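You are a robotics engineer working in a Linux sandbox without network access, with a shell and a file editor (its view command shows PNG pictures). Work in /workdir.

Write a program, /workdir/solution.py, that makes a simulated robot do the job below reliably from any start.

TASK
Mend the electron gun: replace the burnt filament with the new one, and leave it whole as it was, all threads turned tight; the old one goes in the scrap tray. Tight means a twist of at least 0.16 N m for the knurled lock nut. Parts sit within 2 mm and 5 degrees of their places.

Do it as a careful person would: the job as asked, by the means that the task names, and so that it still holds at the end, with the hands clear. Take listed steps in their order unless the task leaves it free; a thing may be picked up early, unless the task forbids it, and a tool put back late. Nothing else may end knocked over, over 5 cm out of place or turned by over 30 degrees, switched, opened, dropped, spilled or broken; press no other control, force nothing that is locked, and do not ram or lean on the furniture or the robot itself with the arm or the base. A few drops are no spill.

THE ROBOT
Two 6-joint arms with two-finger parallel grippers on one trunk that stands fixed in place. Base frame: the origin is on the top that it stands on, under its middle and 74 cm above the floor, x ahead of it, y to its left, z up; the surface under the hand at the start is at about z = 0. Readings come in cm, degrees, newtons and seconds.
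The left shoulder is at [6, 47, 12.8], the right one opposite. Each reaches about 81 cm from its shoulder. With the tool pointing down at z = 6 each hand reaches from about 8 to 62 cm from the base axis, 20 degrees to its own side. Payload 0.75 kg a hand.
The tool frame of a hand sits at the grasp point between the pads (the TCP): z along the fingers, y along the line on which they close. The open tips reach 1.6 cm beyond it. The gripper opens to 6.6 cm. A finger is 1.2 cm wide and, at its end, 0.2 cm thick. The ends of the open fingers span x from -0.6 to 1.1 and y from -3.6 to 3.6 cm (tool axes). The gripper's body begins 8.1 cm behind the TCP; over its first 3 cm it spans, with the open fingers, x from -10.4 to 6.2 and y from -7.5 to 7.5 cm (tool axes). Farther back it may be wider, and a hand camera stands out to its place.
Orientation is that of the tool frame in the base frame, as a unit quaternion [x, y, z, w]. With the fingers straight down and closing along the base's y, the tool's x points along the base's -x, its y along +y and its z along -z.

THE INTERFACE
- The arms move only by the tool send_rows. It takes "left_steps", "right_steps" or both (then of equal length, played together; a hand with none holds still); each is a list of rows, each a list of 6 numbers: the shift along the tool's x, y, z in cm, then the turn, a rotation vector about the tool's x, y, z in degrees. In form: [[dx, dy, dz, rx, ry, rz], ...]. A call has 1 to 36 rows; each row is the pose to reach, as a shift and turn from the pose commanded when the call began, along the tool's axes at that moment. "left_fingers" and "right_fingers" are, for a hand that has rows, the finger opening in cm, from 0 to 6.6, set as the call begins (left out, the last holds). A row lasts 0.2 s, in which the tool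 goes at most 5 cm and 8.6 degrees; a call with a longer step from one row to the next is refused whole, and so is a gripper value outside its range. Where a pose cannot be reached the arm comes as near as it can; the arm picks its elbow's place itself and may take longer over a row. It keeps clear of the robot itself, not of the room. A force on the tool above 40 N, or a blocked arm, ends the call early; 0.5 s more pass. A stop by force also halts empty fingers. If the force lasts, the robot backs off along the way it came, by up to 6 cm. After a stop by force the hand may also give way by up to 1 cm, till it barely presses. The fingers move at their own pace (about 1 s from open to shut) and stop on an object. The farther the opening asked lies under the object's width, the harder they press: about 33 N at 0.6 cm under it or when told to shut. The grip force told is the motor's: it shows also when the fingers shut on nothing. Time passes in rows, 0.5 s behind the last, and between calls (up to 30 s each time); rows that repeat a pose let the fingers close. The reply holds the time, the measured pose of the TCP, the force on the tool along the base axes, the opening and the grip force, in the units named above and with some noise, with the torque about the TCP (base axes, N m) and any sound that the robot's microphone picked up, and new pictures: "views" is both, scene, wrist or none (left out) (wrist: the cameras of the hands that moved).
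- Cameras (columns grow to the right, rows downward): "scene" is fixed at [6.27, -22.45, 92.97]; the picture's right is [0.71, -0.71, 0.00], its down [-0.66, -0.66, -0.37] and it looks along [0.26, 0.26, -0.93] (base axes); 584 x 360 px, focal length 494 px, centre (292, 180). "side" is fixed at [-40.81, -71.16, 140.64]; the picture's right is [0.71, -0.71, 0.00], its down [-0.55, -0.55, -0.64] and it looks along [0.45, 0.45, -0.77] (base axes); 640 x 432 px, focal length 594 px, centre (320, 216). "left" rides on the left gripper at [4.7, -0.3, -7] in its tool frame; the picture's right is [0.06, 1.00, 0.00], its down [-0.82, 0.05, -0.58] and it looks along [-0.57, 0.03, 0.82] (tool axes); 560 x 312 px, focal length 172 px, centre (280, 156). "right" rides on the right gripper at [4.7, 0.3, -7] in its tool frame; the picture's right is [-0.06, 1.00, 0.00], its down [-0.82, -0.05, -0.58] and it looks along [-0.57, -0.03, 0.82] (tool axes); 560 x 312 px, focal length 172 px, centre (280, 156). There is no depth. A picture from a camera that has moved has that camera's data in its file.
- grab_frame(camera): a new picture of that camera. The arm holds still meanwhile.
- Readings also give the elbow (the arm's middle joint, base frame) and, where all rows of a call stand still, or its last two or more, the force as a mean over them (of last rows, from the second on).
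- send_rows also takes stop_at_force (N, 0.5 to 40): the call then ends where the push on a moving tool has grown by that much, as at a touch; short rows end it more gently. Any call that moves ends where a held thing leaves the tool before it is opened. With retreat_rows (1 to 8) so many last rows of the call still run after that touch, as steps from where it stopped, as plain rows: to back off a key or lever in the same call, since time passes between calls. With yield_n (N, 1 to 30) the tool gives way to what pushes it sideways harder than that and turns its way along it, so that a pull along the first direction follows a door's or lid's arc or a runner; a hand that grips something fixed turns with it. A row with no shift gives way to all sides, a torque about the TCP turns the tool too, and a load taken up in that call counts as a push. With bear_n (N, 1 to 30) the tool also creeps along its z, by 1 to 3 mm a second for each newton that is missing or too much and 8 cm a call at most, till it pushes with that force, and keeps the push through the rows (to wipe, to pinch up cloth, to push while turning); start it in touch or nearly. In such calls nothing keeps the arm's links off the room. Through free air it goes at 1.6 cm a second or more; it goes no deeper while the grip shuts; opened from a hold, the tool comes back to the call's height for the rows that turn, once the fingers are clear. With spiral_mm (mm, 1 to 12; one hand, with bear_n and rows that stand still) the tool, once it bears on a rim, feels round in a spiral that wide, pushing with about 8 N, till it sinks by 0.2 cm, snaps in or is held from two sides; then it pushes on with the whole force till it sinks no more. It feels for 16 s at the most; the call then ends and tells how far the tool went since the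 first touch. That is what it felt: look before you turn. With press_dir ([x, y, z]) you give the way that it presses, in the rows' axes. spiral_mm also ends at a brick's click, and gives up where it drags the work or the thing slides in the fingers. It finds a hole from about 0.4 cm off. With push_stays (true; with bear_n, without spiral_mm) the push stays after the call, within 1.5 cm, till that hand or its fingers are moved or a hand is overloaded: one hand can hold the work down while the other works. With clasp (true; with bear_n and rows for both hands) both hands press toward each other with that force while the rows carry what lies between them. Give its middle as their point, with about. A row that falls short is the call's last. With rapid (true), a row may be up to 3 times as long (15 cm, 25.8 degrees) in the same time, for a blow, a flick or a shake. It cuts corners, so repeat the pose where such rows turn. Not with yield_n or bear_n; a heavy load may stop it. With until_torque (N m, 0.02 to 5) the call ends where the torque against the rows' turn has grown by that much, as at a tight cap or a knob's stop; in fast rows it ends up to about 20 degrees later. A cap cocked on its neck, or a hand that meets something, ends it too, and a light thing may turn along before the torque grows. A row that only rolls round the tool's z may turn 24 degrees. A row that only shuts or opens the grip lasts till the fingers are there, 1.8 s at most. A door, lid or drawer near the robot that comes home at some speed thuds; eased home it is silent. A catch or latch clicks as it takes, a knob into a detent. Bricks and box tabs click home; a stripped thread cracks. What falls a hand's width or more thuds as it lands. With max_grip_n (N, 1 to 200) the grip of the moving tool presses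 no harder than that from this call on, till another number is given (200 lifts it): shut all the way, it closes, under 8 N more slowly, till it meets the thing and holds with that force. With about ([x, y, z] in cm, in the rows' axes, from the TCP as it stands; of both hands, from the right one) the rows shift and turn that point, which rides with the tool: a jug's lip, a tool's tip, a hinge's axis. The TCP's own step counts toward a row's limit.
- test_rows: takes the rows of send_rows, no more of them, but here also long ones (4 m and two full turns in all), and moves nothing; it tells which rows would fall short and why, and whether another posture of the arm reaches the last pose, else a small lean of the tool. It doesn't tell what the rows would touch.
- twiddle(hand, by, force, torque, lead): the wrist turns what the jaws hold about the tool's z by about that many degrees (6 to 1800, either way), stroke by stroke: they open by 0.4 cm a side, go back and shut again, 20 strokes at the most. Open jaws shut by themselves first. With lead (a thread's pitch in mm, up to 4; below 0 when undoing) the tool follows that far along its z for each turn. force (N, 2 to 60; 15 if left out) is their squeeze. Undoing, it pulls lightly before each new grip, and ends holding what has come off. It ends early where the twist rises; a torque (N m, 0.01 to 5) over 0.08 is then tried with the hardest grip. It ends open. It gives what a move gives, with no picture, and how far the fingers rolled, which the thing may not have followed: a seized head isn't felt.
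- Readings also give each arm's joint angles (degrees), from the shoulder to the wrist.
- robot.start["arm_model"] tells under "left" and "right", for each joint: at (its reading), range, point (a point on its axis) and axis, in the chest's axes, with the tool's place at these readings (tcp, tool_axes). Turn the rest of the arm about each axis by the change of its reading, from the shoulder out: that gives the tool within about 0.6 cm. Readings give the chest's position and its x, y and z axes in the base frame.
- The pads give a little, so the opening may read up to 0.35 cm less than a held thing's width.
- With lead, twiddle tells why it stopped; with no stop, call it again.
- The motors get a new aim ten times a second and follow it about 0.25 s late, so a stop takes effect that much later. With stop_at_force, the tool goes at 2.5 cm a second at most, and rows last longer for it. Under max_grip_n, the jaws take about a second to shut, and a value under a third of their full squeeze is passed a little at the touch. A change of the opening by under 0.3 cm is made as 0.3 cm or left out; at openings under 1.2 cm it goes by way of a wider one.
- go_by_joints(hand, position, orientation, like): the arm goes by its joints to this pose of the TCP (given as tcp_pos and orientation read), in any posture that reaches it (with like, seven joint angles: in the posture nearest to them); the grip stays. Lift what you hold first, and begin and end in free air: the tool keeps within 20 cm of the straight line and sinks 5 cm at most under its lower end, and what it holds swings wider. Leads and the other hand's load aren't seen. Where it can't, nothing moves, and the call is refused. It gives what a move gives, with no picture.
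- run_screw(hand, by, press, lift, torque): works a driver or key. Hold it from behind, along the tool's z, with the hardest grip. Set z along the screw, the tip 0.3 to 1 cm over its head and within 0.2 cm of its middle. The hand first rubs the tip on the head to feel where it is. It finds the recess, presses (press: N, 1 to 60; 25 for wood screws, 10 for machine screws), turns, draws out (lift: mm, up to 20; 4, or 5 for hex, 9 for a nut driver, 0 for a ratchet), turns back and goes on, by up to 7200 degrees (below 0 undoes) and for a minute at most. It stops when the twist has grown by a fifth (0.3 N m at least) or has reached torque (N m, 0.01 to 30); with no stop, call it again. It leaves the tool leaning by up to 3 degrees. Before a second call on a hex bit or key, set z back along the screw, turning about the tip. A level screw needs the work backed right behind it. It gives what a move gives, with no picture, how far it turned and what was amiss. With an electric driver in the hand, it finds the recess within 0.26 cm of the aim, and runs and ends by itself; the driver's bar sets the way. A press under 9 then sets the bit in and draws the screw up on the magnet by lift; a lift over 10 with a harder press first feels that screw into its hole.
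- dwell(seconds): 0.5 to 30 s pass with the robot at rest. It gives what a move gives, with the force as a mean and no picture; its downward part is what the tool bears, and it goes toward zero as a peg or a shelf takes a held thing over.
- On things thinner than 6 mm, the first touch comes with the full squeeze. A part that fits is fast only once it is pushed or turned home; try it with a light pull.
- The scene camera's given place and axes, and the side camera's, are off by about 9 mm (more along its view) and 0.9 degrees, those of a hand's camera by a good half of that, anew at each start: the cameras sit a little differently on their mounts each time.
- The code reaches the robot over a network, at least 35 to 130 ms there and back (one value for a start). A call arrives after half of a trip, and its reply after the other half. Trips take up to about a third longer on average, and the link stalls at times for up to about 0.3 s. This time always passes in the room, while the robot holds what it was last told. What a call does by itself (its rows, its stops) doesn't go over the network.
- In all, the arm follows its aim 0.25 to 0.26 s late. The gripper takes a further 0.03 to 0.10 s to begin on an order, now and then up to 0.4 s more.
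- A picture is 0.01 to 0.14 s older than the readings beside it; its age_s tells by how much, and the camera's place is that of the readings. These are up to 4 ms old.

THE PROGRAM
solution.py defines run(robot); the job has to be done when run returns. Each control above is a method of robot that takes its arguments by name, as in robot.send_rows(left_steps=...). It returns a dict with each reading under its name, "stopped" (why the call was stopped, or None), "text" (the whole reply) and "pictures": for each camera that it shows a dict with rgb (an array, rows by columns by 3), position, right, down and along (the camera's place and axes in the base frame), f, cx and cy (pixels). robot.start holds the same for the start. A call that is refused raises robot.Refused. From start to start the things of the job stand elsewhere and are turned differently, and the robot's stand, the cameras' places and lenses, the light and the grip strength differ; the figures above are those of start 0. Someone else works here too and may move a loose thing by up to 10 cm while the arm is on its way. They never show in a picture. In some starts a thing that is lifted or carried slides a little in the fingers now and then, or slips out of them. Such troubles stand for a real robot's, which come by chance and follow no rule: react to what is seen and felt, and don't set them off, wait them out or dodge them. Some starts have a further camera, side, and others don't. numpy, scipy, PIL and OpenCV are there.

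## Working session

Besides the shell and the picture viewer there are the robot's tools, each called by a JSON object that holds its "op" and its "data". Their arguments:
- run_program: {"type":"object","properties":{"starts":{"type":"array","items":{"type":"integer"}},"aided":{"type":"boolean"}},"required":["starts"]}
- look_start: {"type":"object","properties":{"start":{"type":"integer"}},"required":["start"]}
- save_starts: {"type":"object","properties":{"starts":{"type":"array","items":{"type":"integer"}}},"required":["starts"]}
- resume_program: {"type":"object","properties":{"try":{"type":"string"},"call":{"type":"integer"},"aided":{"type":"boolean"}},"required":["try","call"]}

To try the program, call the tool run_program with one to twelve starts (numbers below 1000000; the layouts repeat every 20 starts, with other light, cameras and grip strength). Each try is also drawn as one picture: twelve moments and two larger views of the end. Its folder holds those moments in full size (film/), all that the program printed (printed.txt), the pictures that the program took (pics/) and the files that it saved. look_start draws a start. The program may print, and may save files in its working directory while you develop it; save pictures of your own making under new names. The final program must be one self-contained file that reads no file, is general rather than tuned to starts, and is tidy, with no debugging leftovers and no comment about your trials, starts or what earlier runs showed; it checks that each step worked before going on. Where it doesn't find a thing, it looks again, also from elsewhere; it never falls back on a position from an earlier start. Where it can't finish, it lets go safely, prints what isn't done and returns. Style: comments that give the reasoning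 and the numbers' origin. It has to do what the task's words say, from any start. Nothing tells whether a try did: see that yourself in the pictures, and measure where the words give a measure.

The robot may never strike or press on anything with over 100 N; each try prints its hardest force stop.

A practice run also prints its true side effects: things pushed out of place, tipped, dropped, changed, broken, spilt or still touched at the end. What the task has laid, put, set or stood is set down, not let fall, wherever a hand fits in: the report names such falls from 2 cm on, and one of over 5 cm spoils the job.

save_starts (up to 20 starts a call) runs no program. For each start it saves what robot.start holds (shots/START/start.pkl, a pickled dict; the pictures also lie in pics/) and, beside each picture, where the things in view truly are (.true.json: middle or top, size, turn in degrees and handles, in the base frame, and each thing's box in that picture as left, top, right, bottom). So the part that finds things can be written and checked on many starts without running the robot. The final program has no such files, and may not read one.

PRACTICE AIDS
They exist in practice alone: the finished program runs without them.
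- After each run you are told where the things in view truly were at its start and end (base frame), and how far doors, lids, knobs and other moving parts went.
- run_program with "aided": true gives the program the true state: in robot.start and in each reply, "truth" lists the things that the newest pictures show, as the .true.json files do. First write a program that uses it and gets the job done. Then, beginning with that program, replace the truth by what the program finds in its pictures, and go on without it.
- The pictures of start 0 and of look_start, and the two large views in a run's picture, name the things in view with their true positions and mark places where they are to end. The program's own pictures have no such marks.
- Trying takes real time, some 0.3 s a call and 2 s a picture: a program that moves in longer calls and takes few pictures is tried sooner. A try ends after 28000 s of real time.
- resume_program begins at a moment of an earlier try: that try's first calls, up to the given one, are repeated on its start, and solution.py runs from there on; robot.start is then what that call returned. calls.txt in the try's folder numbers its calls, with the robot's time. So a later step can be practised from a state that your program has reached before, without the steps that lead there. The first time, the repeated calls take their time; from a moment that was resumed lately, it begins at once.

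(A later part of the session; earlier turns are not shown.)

```bash
cd /workdir && ls . dev; cat dev/mk.sh; wc -l dev/*.py; cat dev/c_view.py dev/d_shape.py
```

```text
.:
dev
pics
runs
shots
solution.py
start0

dev:
a_head.py
b_arm.py
build.sh
c_view.py
d_shape.py
e_parts.py
f_calib.py
g_room.py
h_job.py
holdcheck.py
k_run.py
log.py
mk.sh
mont.py
old
replay.py
tags.py
trace.py
x_dev.py
y_dbg.py
#!/bin/bash
# dev build of the real program (with logging); mk.sh final strips the debugging lines
cd /workdir
if [ "$1" = final ]; then cat dev/[a-k]_*.py | grep -v '#D$' > solution.py; else cat dev/[a-k]_*.py dev/log.py dev/y_dbg.py $1 > solution.py; fi
python3 -m py_compile solution.py && rm -rf __pycache__
   53 dev/a_head.py
  254 dev/b_arm.py
  134 dev/c_view.py
  160 dev/d_shape.py
   42 dev/e_parts.py
  118 dev/f_calib.py
  129 dev/g_room.py
  581 dev/h_job.py
   26 dev/holdcheck.py
   22 dev/k_run.py
   20 dev/log.py
   27 dev/mont.py
   30 dev/replay.py
    7 dev/tags.py
   13 dev/trace.py
   50 dev/x_dev.py
   54 dev/y_dbg.py
 1720 total

# ------------------------------------------------------------------ pictures

def camera_axes(picture):
    return Rotation.from_matrix(np.array([picture[k] for k in ("right", "down", "along")]).T).as_matrix()


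def behind(solids, points, eye):
    """Which points the cylinders (radius, from, to) about the z axis hide from the eye."""
    way, hidden = eye - points, np.zeros(len(points), bool)
    nearest = -(points[:, :2] * way[:, :2]).sum(1) / np.maximum((way[:, :2] ** 2).sum(1), 1e-9)
    for radius, low, high in solids:
        ends = np.sort((np.array([low, high]) - points[:, 2:]) / way[:, 2:], axis=1)
        start = np.maximum(ends[:, 0], 0.01)
        passing = points + np.clip(nearest, start, ends[:, 1])[:, None] * way
        hidden |= (ends[:, 1] > start) & (np.linalg.norm(passing[:, :2], axis=1) < radius + 0.01)
    return hidden


class View:
    """A picture with the place and axes of its camera."""

    def __init__(self, picture):
        rgb = np.asarray(picture["rgb"], np.float32)[..., :3]
        # Most of the middle tones are the grey mat, so their median tells the colour cast.
        middle = rgb[np.abs(rgb.mean(2) - 90) < 58][::7]
        self.rgb = rgb / np.median(middle / middle.mean(1, keepdims=True), axis=0)
        self.smooth = cv2.GaussianBlur(self.rgb, (0, 0), 0.5)
        self.f = picture["f"]
        self.centre = np.array([picture["cx"], picture["cy"]]) - 0.5    # pixels count from their middles
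        self.place, self.axes = np.array(picture["position"], float), camera_axes(picture)
        self.blocks = []        # (pose, solids) of what is known to stand in the way

    def project(self, points):
        local = (np.asarray(points) - self.place) @ self.axes
        return local[..., :2] / np.maximum(local[..., 2:], 1e-3) * self.f + self.centre

    def ray(self, pixels):
        flat = (np.asarray(pixels, float) - self.centre) / self.f
        return unit(np.concatenate([flat, np.ones(flat.shape[:-1] + (1,))], -1) @ self.axes.T)

    def on_level(self, pixels, z):
        """Where the pixels' rays meet the height z."""
        rays = self.ray(pixels)
        return self.place + rays * (z - self.place[2]) / np.minimum(rays[..., 2:], -1e-3)

    def scale(self, point):
        """Pixels to the centimetre at a point."""
        return self.f / ((np.asarray(point) - self.place) @ self.axes[:, 2])

    def inside(self, pixels, margin=0):
        height, width = self.rgb.shape[:2]
        return ((pixels >= margin) & (pixels <= np.array([width, height]) - 1 - margin)).all(-1)

    def sample(self, pixels, image=None):
        """The picture's values between its pixels; `pixels` is a table of (column, row)."""
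        return cv2.remap(self.smooth if image is None else image, np.asarray(pixels, np.float32), None,
                         cv2.INTER_LINEAR, borderMode=cv2.BORDER_REPLICATE)

    def shows(self, points):
        shows = self.inside(self.project(points), 3) & ((points - self.place) @ self.axes[:, 2] > 1)
        for pose, solids in self.blocks:
            shows &= ~behind(solids, (points - pose.p) @ pose.R, (self.place - pose.p) @ pose.R)
        return shows


class HandView(View):
    """A hand camera's picture; its place follows the arm's calibration."""

    def __init__(self, picture, arm):
        super().__init__(picture)
        self.arm = arm
        R = self.axes @ arm.mount[1].T
        self.q = arm.ik(self.place + arm.base - R @ arm.mount[0], R, arm.q)
        self.width = arm.width
        self.update()

    def update(self):
        arm = self.arm
        self.tcp, self.tool = arm.fk(self.q + arm.offset)
        self.place = self.tcp + self.tool @ (arm.mount[0] + arm.mount_error[:3])
        self.axes = self.tool @ turn(arm.mount_error[3:]) @ arm.mount[1]

    def shows(self, points):
        """Also leaves out what lies behind the fingers, judged where a ray passes their tips."""
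        eye, local = (self.place - self.tcp) @ self.tool, (points - self.tcp) @ self.tool
        share = np.minimum(1, (TIP + 0.2 - eye[2]) / np.maximum(local[..., 2:] - eye[2], 1e-3))
        x, y, _ = np.moveaxis(eye + share * (local - eye), -1, 0)
        y = np.abs(y) - self.width / 2
        return super().shows(points) & ((y < -0.08) | (x > 0.9 + 0.15 * y))


def patches(mask, least=4):
    """The pixels (column, row) of each connected patch of a mask."""
    labels, _ = ndimage.label(mask)
    for k, box in enumerate(ndimage.find_objects(labels)):
        rows, columns = np.nonzero(labels[box] == k + 1)
        if len(rows) >= least:
            yield np.c_[columns + box[1].start, rows + box[0].start]


def colour_mask(view, name):
    """The pixels of a colour. The ratios leave room for the cameras' casts."""
    r, g, b = view.smooth.transpose(2, 0, 1)
    mat = np.percentile(view.smooth.mean(2), 45)
    return {"red": (r > 60) & (r > 1.55 * g) & (r > 1.5 * b) & (g < 1.35 * b + 10),
            "copper": (r > 90) & (r > 1.15 * g) & (g > 1.12 * b) & (r > 1.45 * b),
            "brass": (r > 70) & (g > 0.6 * r) & (g < 1.15 * r) & (b < 0.68 * g),
            "brown": (r > 1.1 * mat) & (r > 1.1 * b) & (r < 1.5 * b) & (r > g) & (g > b),
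            "blue": (b > 70) & (b > 1.45 * r) & (b > 1.15 * g),
            "bright": (np.minimum(r, b) > min(1.45 * mat + 25, 190))}[name]


def bright_spots(view):
    """Middles and areas of the small bright patches that have an even, dark ground all round."""
    grey = view.rgb.min(2).astype(np.float32)
    ground = cv2.morphologyEx(cv2.GaussianBlur(grey, (0, 0), 1), cv2.MORPH_OPEN, np.ones((27, 27)))
    found = []
    for pixels in patches(grey > 1.35 * ground + 30, 10):
        low, high = pixels.min(0) - 4, pixels.max(0) + 5
        if len(pixels) > 600 or not view.inside(np.array([low, high])).all():
            continue
        window = grey[low[1]:high[1], low[0]:high[0]]
        core = np.zeros(window.shape, bool)
        core[tuple((pixels - low).T[::-1])] = True
        near = ndimage.binary_dilation(core, iterations=2)
        ring = window[ndimage.binary_dilation(near) & ~near]
        dark, bright = np.median(ring), np.median(window[core])
        if np.abs(np.percentile(ring, [4, 96]) - dark).max() > 0.3 * (bright - dark):
            continue
        share = np.clip((window - dark) / (bright - dark) / 0.6 - 0.2, 0, 1) * near
        found.append([*(low + ndimage.center_of_mass(share)[::-1]), share.sum()])
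    return np.array(found).reshape(-1, 3)



# ------------------------------------------------------------------ fitting turned parts to pictures

def circle(count):
    angle = (np.arange(count) + 0.5) * 2 * np.pi / count
    return np.c_[np.cos(angle), np.sin(angle), np.zeros(count)]


class Fit:
    """A part's pose: the middle of its underside and its axes, and how well the pictures agree.

    The swell is the number of pixels by which glare makes the part seem larger.
    """

    def __init__(self, p, R=np.eye(3), swell=0.0, support=0.0):
        self.p, self.R, self.swell, self.support = np.array(p, float), R, swell, support

    @property
    def tilt(self):
        return np.degrees(np.arccos(np.clip(self.R[2, 2], -1, 1)))

    @property
    def yaw(self):
        return np.degrees(np.arctan2(self.R[1, 0], self.R[0, 0]))

    def place(self, points):
        return self.p + np.asarray(points) @ self.R.T

    def moved(self, change, frame=np.eye(3)):
        return Fit(self.p + frame @ change[:3], turn(frame @ change[3:6]) @ self.R, self.swell + change[6])

    def within(self, p, R):
        """This pose as seen from the frame (p, R)."""
        return Fit((self.p - p) @ R, R.T @ self.R, self.swell, self.support)

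    def carried(self, p, R):
        """This pose, given in the frame (p, R), as seen from the base."""
        return Fit(p + R @ self.p, R @ self.R, self.swell, self.support)


def best(fits):
    return max(fits, key=lambda fit: fit.support)


class Shape:
    """What shows of a turned part.

    solids: the cylinders (radius, from, to) that hide things.
    rims: its edges (radius, height) or (radius, height, x); a hole has a radius below zero.
    wires: dark strokes (from, to) that stand out against the first solid's top.
    """

    def __init__(self, solids, rims, wires=()):
        self.solids = solids
        points, along = [], []
        for radius, height, *x in rims:
            ring = circle(int(26 * abs(radius)) + 10)
            points.append(abs(radius) * ring + [sum(x), 0, height])
            along.append(np.sign(radius) * np.cross(UP, ring))
        count = sum(map(len, points))
        for start, end in np.array(wires, float):
            points.append(np.linspace(start, end, 11)[1:-1])
            along.append(np.tile(unit(end - start), (9, 1)))
        self.points, self.along = np.vstack(points), np.vstack(along)
        self.wire = np.arange(len(self.points)) >= count

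    def hidden(self, eye):
        points, way = self.points, eye - self.points
        radius, _, top = self.solids[0]
        ground = points + (top - points[:, 2:]) / way[:, 2:] * way
        faint = (np.linalg.norm(ground[:, :2], axis=1) > radius - 0.15) | (eye[2] < top)
        return behind(self.solids, points, eye) | self.wire & faint

    def outline(self, view, fit):
        """Which points show, their pixels and the outward normals of their edges."""
        points = fit.place(self.points)
        which = np.flatnonzero(view.shows(points) & ~self.hidden((view.place - fit.p) @ fit.R))
        pixels = view.project(points[which])
        along = view.project(points[which] + 0.01 * self.along[which] @ fit.R.T) - pixels
        return which, pixels, unit(along[:, ::-1] * [-1, 1] + 1e-9)

    def fit(self, views, start, spread, frame=np.eye(3), guess=None, reaches=(4, 3, 2, 1.5, 1.5)):
        """Draw the outline onto the nearest edges in the pictures, beginning at `guess`.

        `spread` tells how far the pose may be from `start` along and about the axes of `frame`,
        and how much it may swell.
        """
        spread, change, support = np.maximum(spread, 1e-3), np.zeros(7), 0.0
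        if guess is not None:
            change[:6] = np.r_[(guess.p - start.p) @ frame, angles(guess.R @ start.R.T) @ frame]
        for reach in reaches:
            fit, found = start.moved(change, frame), []
            nudged = [start.moved(change + 0.01 * step, frame) for step in np.eye(7)[:6]]
            for view in views:
                which, pixels, normals = self.outline(view, fit)
                if len(which) < 8:
                    continue
                rim = ~self.wire[which]
                slopes = [((view.project(n.place(self.points[which])) - pixels) * normals).sum(1) / 0.01
                          for n in nudged]
                miss, sure = find_edges(view, pixels + fit.swell * normals * rim[:, None], normals, reach, rim)
                found.append(np.c_[np.array(slopes).T, rim, miss, sure])
            if not found:
                break
            found = np.vstack(found)
            rows, miss, sure, step = found[:, :7], found[:, 7], found[:, 8], np.zeros(7)
            for _ in range(4):
                # Neighbouring points err alike, so each counts as if it were off by 0.6 pixels.
                weighted = rows.T * sure / (1 + ((miss - rows @ step) / (0.3 * reach)) ** 2) ** 2 / 0.6 ** 2
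                step = np.linalg.solve(weighted @ rows + np.diag(spread ** -2.0),
                                       weighted @ miss - change / spread ** 2)
            change += step
            support = np.mean((np.abs(miss - rows @ step) < 0.6) * sure)
        fit = start.moved(change, frame)
        fit.support = support
        return fit

    def slide(self, view, start, reach):
        """The pose within `reach` cm, at the same height, whose rims lie best on edges."""
        which, pixels, normals = self.outline(view, start)
        rim = ~self.wire[which]
        if rim.sum() < 8:
            return start
        middle = start.place(self.points[which]).mean(0)
        count = int(reach * view.scale(middle) / 1.2) + 1
        shifts = 1.2 * (np.indices((2 * count + 1,) * 2).reshape(2, -1).T[:, None] - count)
        outer, inner = (view.sample(shifts + pixels[rim] + side * normals[rim]) for side in (1, -1))
        slope = np.linalg.norm(outer - inner, axis=2)
        shift = shifts[np.argmax((slope / (slope + 40)).mean(1)), 0]
        return Fit(start.p + view.on_level(view.project(middle) + shift, middle[2]) - middle, start.R, start.swell)

    def spin(self, views, start):
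        """Turn the pose about its axis till the wires lie on the darkest strokes."""
        spins = np.arange(-90, 90, 3)
        shifts = 0.7 * (np.indices((5, 5)).reshape(2, -1).T[:, None] - 2)
        score = np.zeros(len(spins))
        for view in views:
            dark = cv2.morphologyEx(view.smooth.mean(2), cv2.MORPH_BLACKHAT, np.ones((5, 5)))
            for k, spin in enumerate(spins):
                which, pixels, _ = self.outline(view, Fit(start.p, start.R @ turn(UP * spin)))
                if self.wire[which].any():
                    score[k] += np.sqrt(view.sample(shifts + pixels[self.wire[which]], dark)).sum(1).max()
        return Fit(start.p, start.R @ turn(UP * spins[np.argmax(score)]), start.swell)


def find_edges(view, pixels, normals, reach, rim):
    """How far along each normal the nearest edge (or dark stroke, if not `rim`) lies, and how sure it is."""
    steps = np.arange(-np.ceil(reach * 4) - 8, np.ceil(reach * 4) + 9) / 4
    profile = view.sample(pixels[:, None] + steps[:, None] * normals[:, None])
    grey = profile.mean(2)
    response = np.where(rim[:, None], np.linalg.norm(profile[:, 9:-5] - profile[:, 5:-9], axis=2),
                        2 * (np.minimum(grey[:, :-14], grey[:, 14:]) - grey[:, 7:-7]))
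    steps, inner = steps[8:-8], response[:, 1:-1]
    peaks = inner * ((inner >= response[:, :-2]) & (inner >= response[:, 2:]))
    chosen = np.argmax(peaks / (1 + (steps / reach) ** 2), axis=1)
    height = peaks[np.arange(len(chosen)), chosen]
    # The middle of a peak's upper part is steadier than its very top.
    share = (np.maximum(inner - 0.6 * height[:, None], 0) + 1e-9) * (np.abs(steps - steps[chosen, None]) < 1.1)
    return (share * steps).sum(1) / share.sum(1), np.clip((height - 4) / 10, 0, 1)
```

```bash
cd /workdir && cat dev/e_parts.py dev/f_calib.py
```

```text
# ------------------------------------------------------------------ the parts of the gun

class Part(Shape):
    """A loose part. Heights are those of its underside, in cm.

    width: across the wall that the fingers take; grip: the TCP's height over the underside;
    seat: where it sits on the gun; mouth: where it first meets what guides it there;
    foot: how far its pins reach below it.
    """

    def __init__(self, name, colour, width, grip, seat, mouth, solids, rims, wires=(), foot=0.0):
        super().__init__(solids, rims, wires)
        self.plain = Shape(solids, rims)
        self.name, self.colour, self.width, self.grip = name, colour, width, grip
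        self.seat, self.mouth, self.foot = seat, mouth, foot
        self.radius, _, self.face = solids[0]
        self.height = self.points[:, 2].max()

    def grip_point(self, fit):
        """Where the TCP of an upright hand goes to take the part."""
        return fit.place(UP * self.face / 2) + UP * (self.grip - self.face / 2)


POST_TOP = 7.22
PIN, PIN_X = 0.8, 0.5       # the filament's pins: their length and their distance from its axis
FALLEN = np.degrees(np.arctan2(PIN, 1.21))     # its tilt when it lies on both pins and its rim
WIRES = [((x, 0, 0.8), (x, 0, 1.4)) for x in (PIN_X, -PIN_X)] + [((x, 0, 1.4), (0, 0, 2.17)) for x in (PIN_X, -PIN_X)]
DISC = dict(width=2.6, grip=1.75, seat=POST_TOP, mouth=POST_TOP + PIN, solids=[(1.29, 0, 0.8)],
            rims=[(1.29, 0.8), (1.29, 0)], wires=WIRES, foot=PIN)

DUST_CAP = Part("dust cap", "red", 4.7, 1.9, 8.22, 9.4, [(2.36, 0, 1.97)], [(2.36, 1.97), (2.36, 0.03)])
NUT = Part("lock nut", "brass", 5.4, 1.9, 6.42, 8.0, [(2.7, 0, 1.77)], [(2.7, 1.77), (-2.03, 1.77), (2.7, 0.05)])
GRID_CAP = Part("grid cap", "bright", 4.0, 2.4, POST_TOP, 8.95, [(2.0, 0, 2.03), (2.22, 0, 0.42)],
                [(2.0, 2.03), (2.22, 0.42), (-0.08, 2.43)])
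# The copper spacer rides on the collar and is as wide, so the fingers take both at once.
COLLAR = Part("centring collar", "copper", 3.4, 1.9, POST_TOP, 8.05, [(1.68, 0, 1.68)],
              [(1.68, 1.68), (-1.22, 1.68), (1.68, 0)])
OLD = Part("burnt filament", "brown", **DISC)
NEW = Part("new filament", "bright", **DISC)
POST = Shape([(2.17, -2, 0)], [(2.17, 0), (-0.235, 0, PIN_X), (-0.235, 0, -PIN_X)])

# ------------------------------------------------------------------ the gun as a calibration target

SCREWS = np.array([[-3.8, -5.2], [-3.8, 5.2], [3.8, 5.2], [3.8, -5.2]])   # on the gun's plate
SCREW_Z, SCREW_RADIUS = 1.2, 0.48
CAP_TOP = 10.32


class Survey:
    """Fits the gun's place, the joints' offsets and the cameras' mounts to the plate's screws."""

    # Spread of an arm's unknowns: six joint offsets (degrees), the mount's shift (cm) and turn,
    # and the shoulder's shift.
    SPREAD = np.array([2.0] * 6 + [0.4] * 3 + [0.5] * 3 + [0.5] * 3)

    def __init__(self, xy):
        self.xy, self.yaw = np.array(xy[:2], float), 0.0
        self.sights = []        # (view, which screws, their pixels)
        self.caps = []          # (view, pixel of the middle of the dust cap's upper rim)
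        self.cap = np.zeros(2)  # how far the cap sits off the gun's axis
        self.touches = []       # (arm, joint readings) with the fingertips on the cap

    def screws(self):
        return at(self.xy, 0) + np.c_[SCREWS, [SCREW_Z] * 4] @ turn(UP * self.yaw).T

    def candidates(self, view):
        """The bright spots that are as large as a screw's head, and where they lie."""
        spots = bright_spots(view)
        points = view.on_level(spots[:, :2], SCREW_Z)
        slant = np.abs(view.ray(spots[:, :2])[:, 2]) / (view.ray(spots[:, :2]) @ view.axes[:, 2])
        size = np.sqrt(spots[:, 2] / np.pi / slant) / view.scale(points) / SCREW_RADIUS
        good = (size > 0.75) & (size < 1.45) & (np.linalg.norm(points[:, :2] - self.xy, axis=1) < 13)
        return spots[good, :2], points[good, :2]

    def recognise(self, view):
        """Match the screws in a picture whose camera may still be 2 cm and 6 degrees off."""
        pixels, points = self.candidates(view)
        first, match = not self.sights, None
        for count in (4, 3):
            for spots in itertools.permutations(range(len(points)), count):
                for which in itertools.combinations(range(4), count):
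                    seen, model = points[list(spots)] @ [1, 1j], SCREWS[list(which)] @ [1, 1j]
                    a, b = seen - seen.mean(), model - model.mean()
                    spin = np.vdot(b, a) / np.vdot(b, b)
                    middle = seen.mean() - spin * model.mean()
                    yaw = np.angle(spin, deg=True)
                    # The plate looks the same after half a turn: keep to one of the two.
                    if abs(wrap(yaw - self.yaw)) > (90 if first else 15) or not 0.8 < abs(spin) < 1.25:
                        continue
                    off, miss = abs(middle - self.xy @ [1, 1j]), np.abs(a - spin * b).max()
                    cost = miss + 0.05 * off + 0.3 * (4 - count)
                    if miss < 0.55 and off < 4.5 and (match is None or cost < match[0]):
                        match = cost, np.array(which), pixels[list(spots)], middle, yaw
        if match is None:
            return False
        _, which, pixels, middle, yaw = match
        if first:
            self.xy, self.yaw = np.array([middle.real, middle.imag]), yaw
        self.sights.append((view, which, pixels))
        return True

    def match(self, view, gate):
        """Take the screws that lie within `gate` cm of where they are expected."""
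        pixels, points = self.candidates(view)
        if len(points) == 0:
            return False
        apart = np.linalg.norm(self.screws()[:, None, :2] - points, axis=2)
        which = np.flatnonzero(apart.min(1) < gate)
        if len(which):
            self.sights.append((view, which, pixels[apart.argmin(1)[which]]))
        return len(which) > 0

    def match_cap(self, view):
        """The cap stands at the height of the work, so it pins the fit down where that matters."""
        start = Fit(at(self.xy + self.cap, DUST_CAP.seat))
        if view.shows(start.place(DUST_CAP.points)).mean() > 0.6:
            fit = DUST_CAP.fit([view], start, [0.5, 0.5, 0.1, 0, 0, 0, 0.3], guess=DUST_CAP.slide(view, start, 0.6))
            if fit.support > 0.5:
                self.caps.append((view, view.project(fit.place(UP * DUST_CAP.face))))

    def fit(self):
        """Solve for all unknowns; returns each screw sighting's miss in pixels."""
        arms = list(dict.fromkeys(view.arm for view, _, _ in self.sights))
        views = set(sight[0] for sight in self.sights + self.caps)

        def misses(x):
            self.xy, self.yaw, self.cap = x[:2].copy(), x[2], x[3:5].copy()
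            for arm, own in zip(arms, x[5:].reshape(-1, 15)):
                arm.offset, arm.mount_error, arm.base = np.split(own.copy(), [6, 12])
            for view in views:
                view.update()
            screws, cap = self.screws(), at(self.xy + self.cap, DUST_CAP.seat + DUST_CAP.face)
            out = [(view.project(screws[which]) - pixels).ravel() / 0.2 for view, which, pixels in self.sights]
            out += [(view.project(cap) - pixel) / 0.2 for view, pixel in self.caps]
            for arm, q in self.touches:
                p, R = arm.fk(q + arm.offset)
                out.append([(p[2] + TIP * R[2, 2] - CAP_TOP) / 0.02])
            return np.concatenate(out + [self.cap / 0.08, (x[5:].reshape(-1, 15) / self.SPREAD).ravel()])

        x = np.concatenate([self.xy, [self.yaw], self.cap] + [np.r_[a.offset, a.mount_error, a.base] for a in arms])
        x = least_squares(misses, x, loss="soft_l1", f_scale=2.0, max_nfev=25, ftol=1e-4).x
        count = sum(len(which) for _, which, _ in self.sights)
        return 0.2 * np.linalg.norm(misses(x)[:2 * count].reshape(-1, 2), axis=1)


def find_dust_cap(view):
    """The red cap: a red patch of its size with dark mat round it, unlike those on the leaflet."""
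    grey, found = view.rgb.min(2).astype(np.float32), []
    for pixels in patches(ndimage.binary_opening(colour_mask(view, "red")), 25):
        point = view.on_level(pixels.mean(0), CAP_TOP - 0.6)
        radius = np.sqrt(len(pixels) / np.pi) / view.scale(point)
        if not 1.7 < radius < 3.3 or np.linalg.norm(point[:2]) > 60:
            continue
        ring = view.project(at(point, 0) + 9.5 * circle(48))
        paper = np.mean(view.sample(ring[None], grey)) / view.rgb[pixels[:, 1], pixels[:, 0], 0].mean()
        found.append((paper, *point[:2]))
    return np.array(min(found)[1:]) if found else None
```

```bash
cd /workdir && cat dev/g_room.py
```

```text
# ------------------------------------------------------------------ the bench

PLATE_TOP, TRAY_FLOOR, TRAY_RIM = 1.0, 0.4, 2.6
GUN_RADIUS = 2.9        # of the ribbed insulator


class Room:
    """Where a hand has room: clear of the gun, of the camera's pole and of the leaflet."""

    CORNER = np.array([-20, -60])   # of a map with cells of 1 cm

    def __init__(self, scene, gun):
        self.gun = gun
        # The parts that lie on the gun, or may, with the heights that they reach.
        self.stack = {part: part.seat + part.height for part in (OLD, COLLAR, GRID_CAP, NUT, DUST_CAP)}
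        # The scene camera errs by up to 2 cm; the gun, whose place is known by now, tells by how much.
        seen = find_dust_cap(scene)
        self.scene_error = at(seen - gun, 0) if seen is not None and self.from_gun(seen) < 5 else np.zeros(3)
        scene.place = scene.place - self.scene_error
        # Paper is what is bright and over 9 cm wide, with its prints (under 200 cm2). So is the bare table.
        paper = cv2.dilate(colour_mask(scene, "bright").astype(np.uint8), np.ones((3, 3)))
        for pixels in patches(paper == 0, 1):
            paper[pixels[:, 1], pixels[:, 0]] = len(pixels) < 200 * scene.scale(at(gun, 0)) ** 2
        cells = np.dstack([*np.indices((110, 120)), np.zeros((110, 120))]) + at(self.CORNER, 0)
        paper = cv2.morphologyEx(scene.sample(scene.project(cells), paper), cv2.MORPH_OPEN, np.ones((9, 9))) > 0
        self.to_paper = ndimage.distance_transform_edt(~paper) - ndimage.distance_transform_edt(paper)

    @property
    def top(self):
        return max([POST_TOP, *self.stack.values()]) + 0.1

    def from_paper(self, points):
        cells = (np.atleast_2d(points)[:, :2] - self.CORNER).T
        return ndimage.map_coordinates(self.to_paper, cells, order=1, mode="nearest")

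    def from_gun(self, points):
        return np.linalg.norm(np.asarray(points)[..., :2] - self.gun, axis=-1)

    def crowding(self, p, R, opening):
        """By how much the hand comes nearer than 1 cm to anything tall (sum of squares)."""
        # The fingers are wedges; the body's outline is rounded off at its corners.
        hand = [(x * (0.6 + 0.12 * h), y * (opening / 2 + 0.2 + 0.37 * h), TIP - h)
                for h in (0, 2, 4, 6) for x in (-1, 1) for y in (-1, 1)]
        hand += [(5.5, y, -6) for y in (-1.5, 1.5)]     # the camera
        hand += [(x, side * y, -8.1) for x, y in ((6.2, 3), (2.5, 7.5), (-4, 7.5), (-10.4, 4)) for side in (-1, 0, 1)]
        points = p + np.array(hand) @ R.T
        z = points[:, 2]
        gaps = [np.maximum(self.from_gun(points) - GUN_RADIUS, z - self.top + 0.5),
                np.linalg.norm(points[:, :2], axis=1) - np.where(z < 4, 5.5, 2.0),
                self.from_paper(points) + 0.3 * z]      # the leaflet leans back by 20 degrees
        return np.sum(np.maximum(1 - np.array(gaps), 0) ** 2)

    def hides(self, xy, eye):
        """The share of a small part at xy that the gun hides from a camera."""
        points = at(xy - self.gun, 1.5) + 1.3 * circle(8)
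        return behind([(GUN_RADIUS, 0, self.top)], points, eye - at(self.gun, 0)).mean()

    def sightings(self, view, part):
        """The places where a patch of the part's colour and size shows, the likeliest first."""
        z, found = part.foot + part.face, []
        mask = colour_mask(view, part.colour)
        if part.colour in ("bright", "brown"):
            mask = ndimage.binary_opening(ndimage.binary_closing(mask), iterations=2)
        for pixels in patches(mask, 15):
            points = view.on_level(pixels, z)[:, :2].astype(np.float32)
            xy, radius = cv2.minEnclosingCircle(points)
            size, roundness = radius / part.radius, cv2.contourArea(cv2.convexHull(points)) / (np.pi * radius ** 2)
            if (0.65 < size < 1.6 and roundness > 0.45 and self.from_paper(xy)[0] > 0
                    and self.from_gun(xy) > GUN_RADIUS + 0.5 and 6 < np.linalg.norm(xy) < 60):
                found.append((abs(np.log(size / 1.05)) + 1 - roundness, xy))
        return [np.array(xy) for _, xy in sorted(found)]


def clutter(views, points):
    """The share of the points at which no picture shows bare mat (of those that show at all)."""
    shown, bare = np.zeros((2, len(points)), bool)
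    for view in views:
        high, low = view.smooth.max(2), view.smooth.min(2)
        thing = (colour_mask(view, "bright") | (high - low > 0.25 * high + 12)).astype(np.uint8)
        shows = view.shows(points)
        shown |= shows
        bare |= shows & (view.sample(view.project(points)[None], thing)[0] == 0)
    return np.sum(shown & ~bare) / max(shown.sum(), 1)


def find_tray(view):
    """The middle of the yellow tray (12 by 8.5 cm), or of as much of it as shows."""
    found = []
    for pixels in patches(ndimage.binary_closing(colour_mask(view, "brass"), iterations=2), 150):
        xy, sides, _ = cv2.minAreaRect(view.on_level(pixels, TRAY_RIM - 0.5)[:, :2].astype(np.float32))
        misfit = abs(max(sides) - 12) + abs(min(sides) - 8.5)
        if misfit < 7 and max(sides) > 7.5 and np.linalg.norm(xy) < 65:
            found.append((misfit, *xy))
    return np.array(min(found)[1:]) if found else None


def locate(part, views, xy, floors, reach):
    """The part's pose within `reach` cm of xy, on one of the floors.

    A white disc's outline hardly tells its tilt, so the poses in which it can rest come first:
    upright or, for a filament, fallen onto its rim. Any other has to fit clearly better.
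    """
    rests = [(np.eye(3), part.foot)]
    if part.foot:
        fallen = turn([FALLEN, 0, 0])
        rests += [(turn(UP * yaw) @ fallen, part.radius * fallen[2, 1]) for yaw in range(0, 360, 30)]
    fits = []
    for floor, (R, height) in itertools.product(floors, rests):
        start = Fit(at(xy - part.face * R[:2, 2], floor + height), R)
        upright, slid = start.tilt < 1, part.slide(views[-1], start, reach)
        for fit in (slid, start) if upright else (slid,):
            fit = part.plain.fit(views, fit, [0.5, 0.5, 0.2, 0, 0, 15, 0.3])
            if part.foot:
                fit = part.spin(views, fit) if upright else fit
                fit = part.fit(views, fit, [0.2, 0.2, 0.1, 0, 0, 10, 0.2])
            fits.append(fit)
    fits.sort(key=lambda fit: -fit.support)
    free = best(part.fit(views, fit, [0.5, 0.5, 0.5, 12, 12, 10, 0.2]) for fit in fits[:4])
    locate.log = [(round(f.tilt), round(f.support, 2)) for f in fits[:4] + [free]]  #D
    return free if free.support > fits[0].support + 0.15 else fits[0]


def has_colour(part, views, fit):
    ring = fit.place(circle(24) * 0.85 * part.radius + UP * part.face)
    shares = [view.sample(view.project(ring)[None], colour_mask(view, part.colour).astype(np.uint8)).mean()
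              for view in views]
    return max(shares) > 0.4
```

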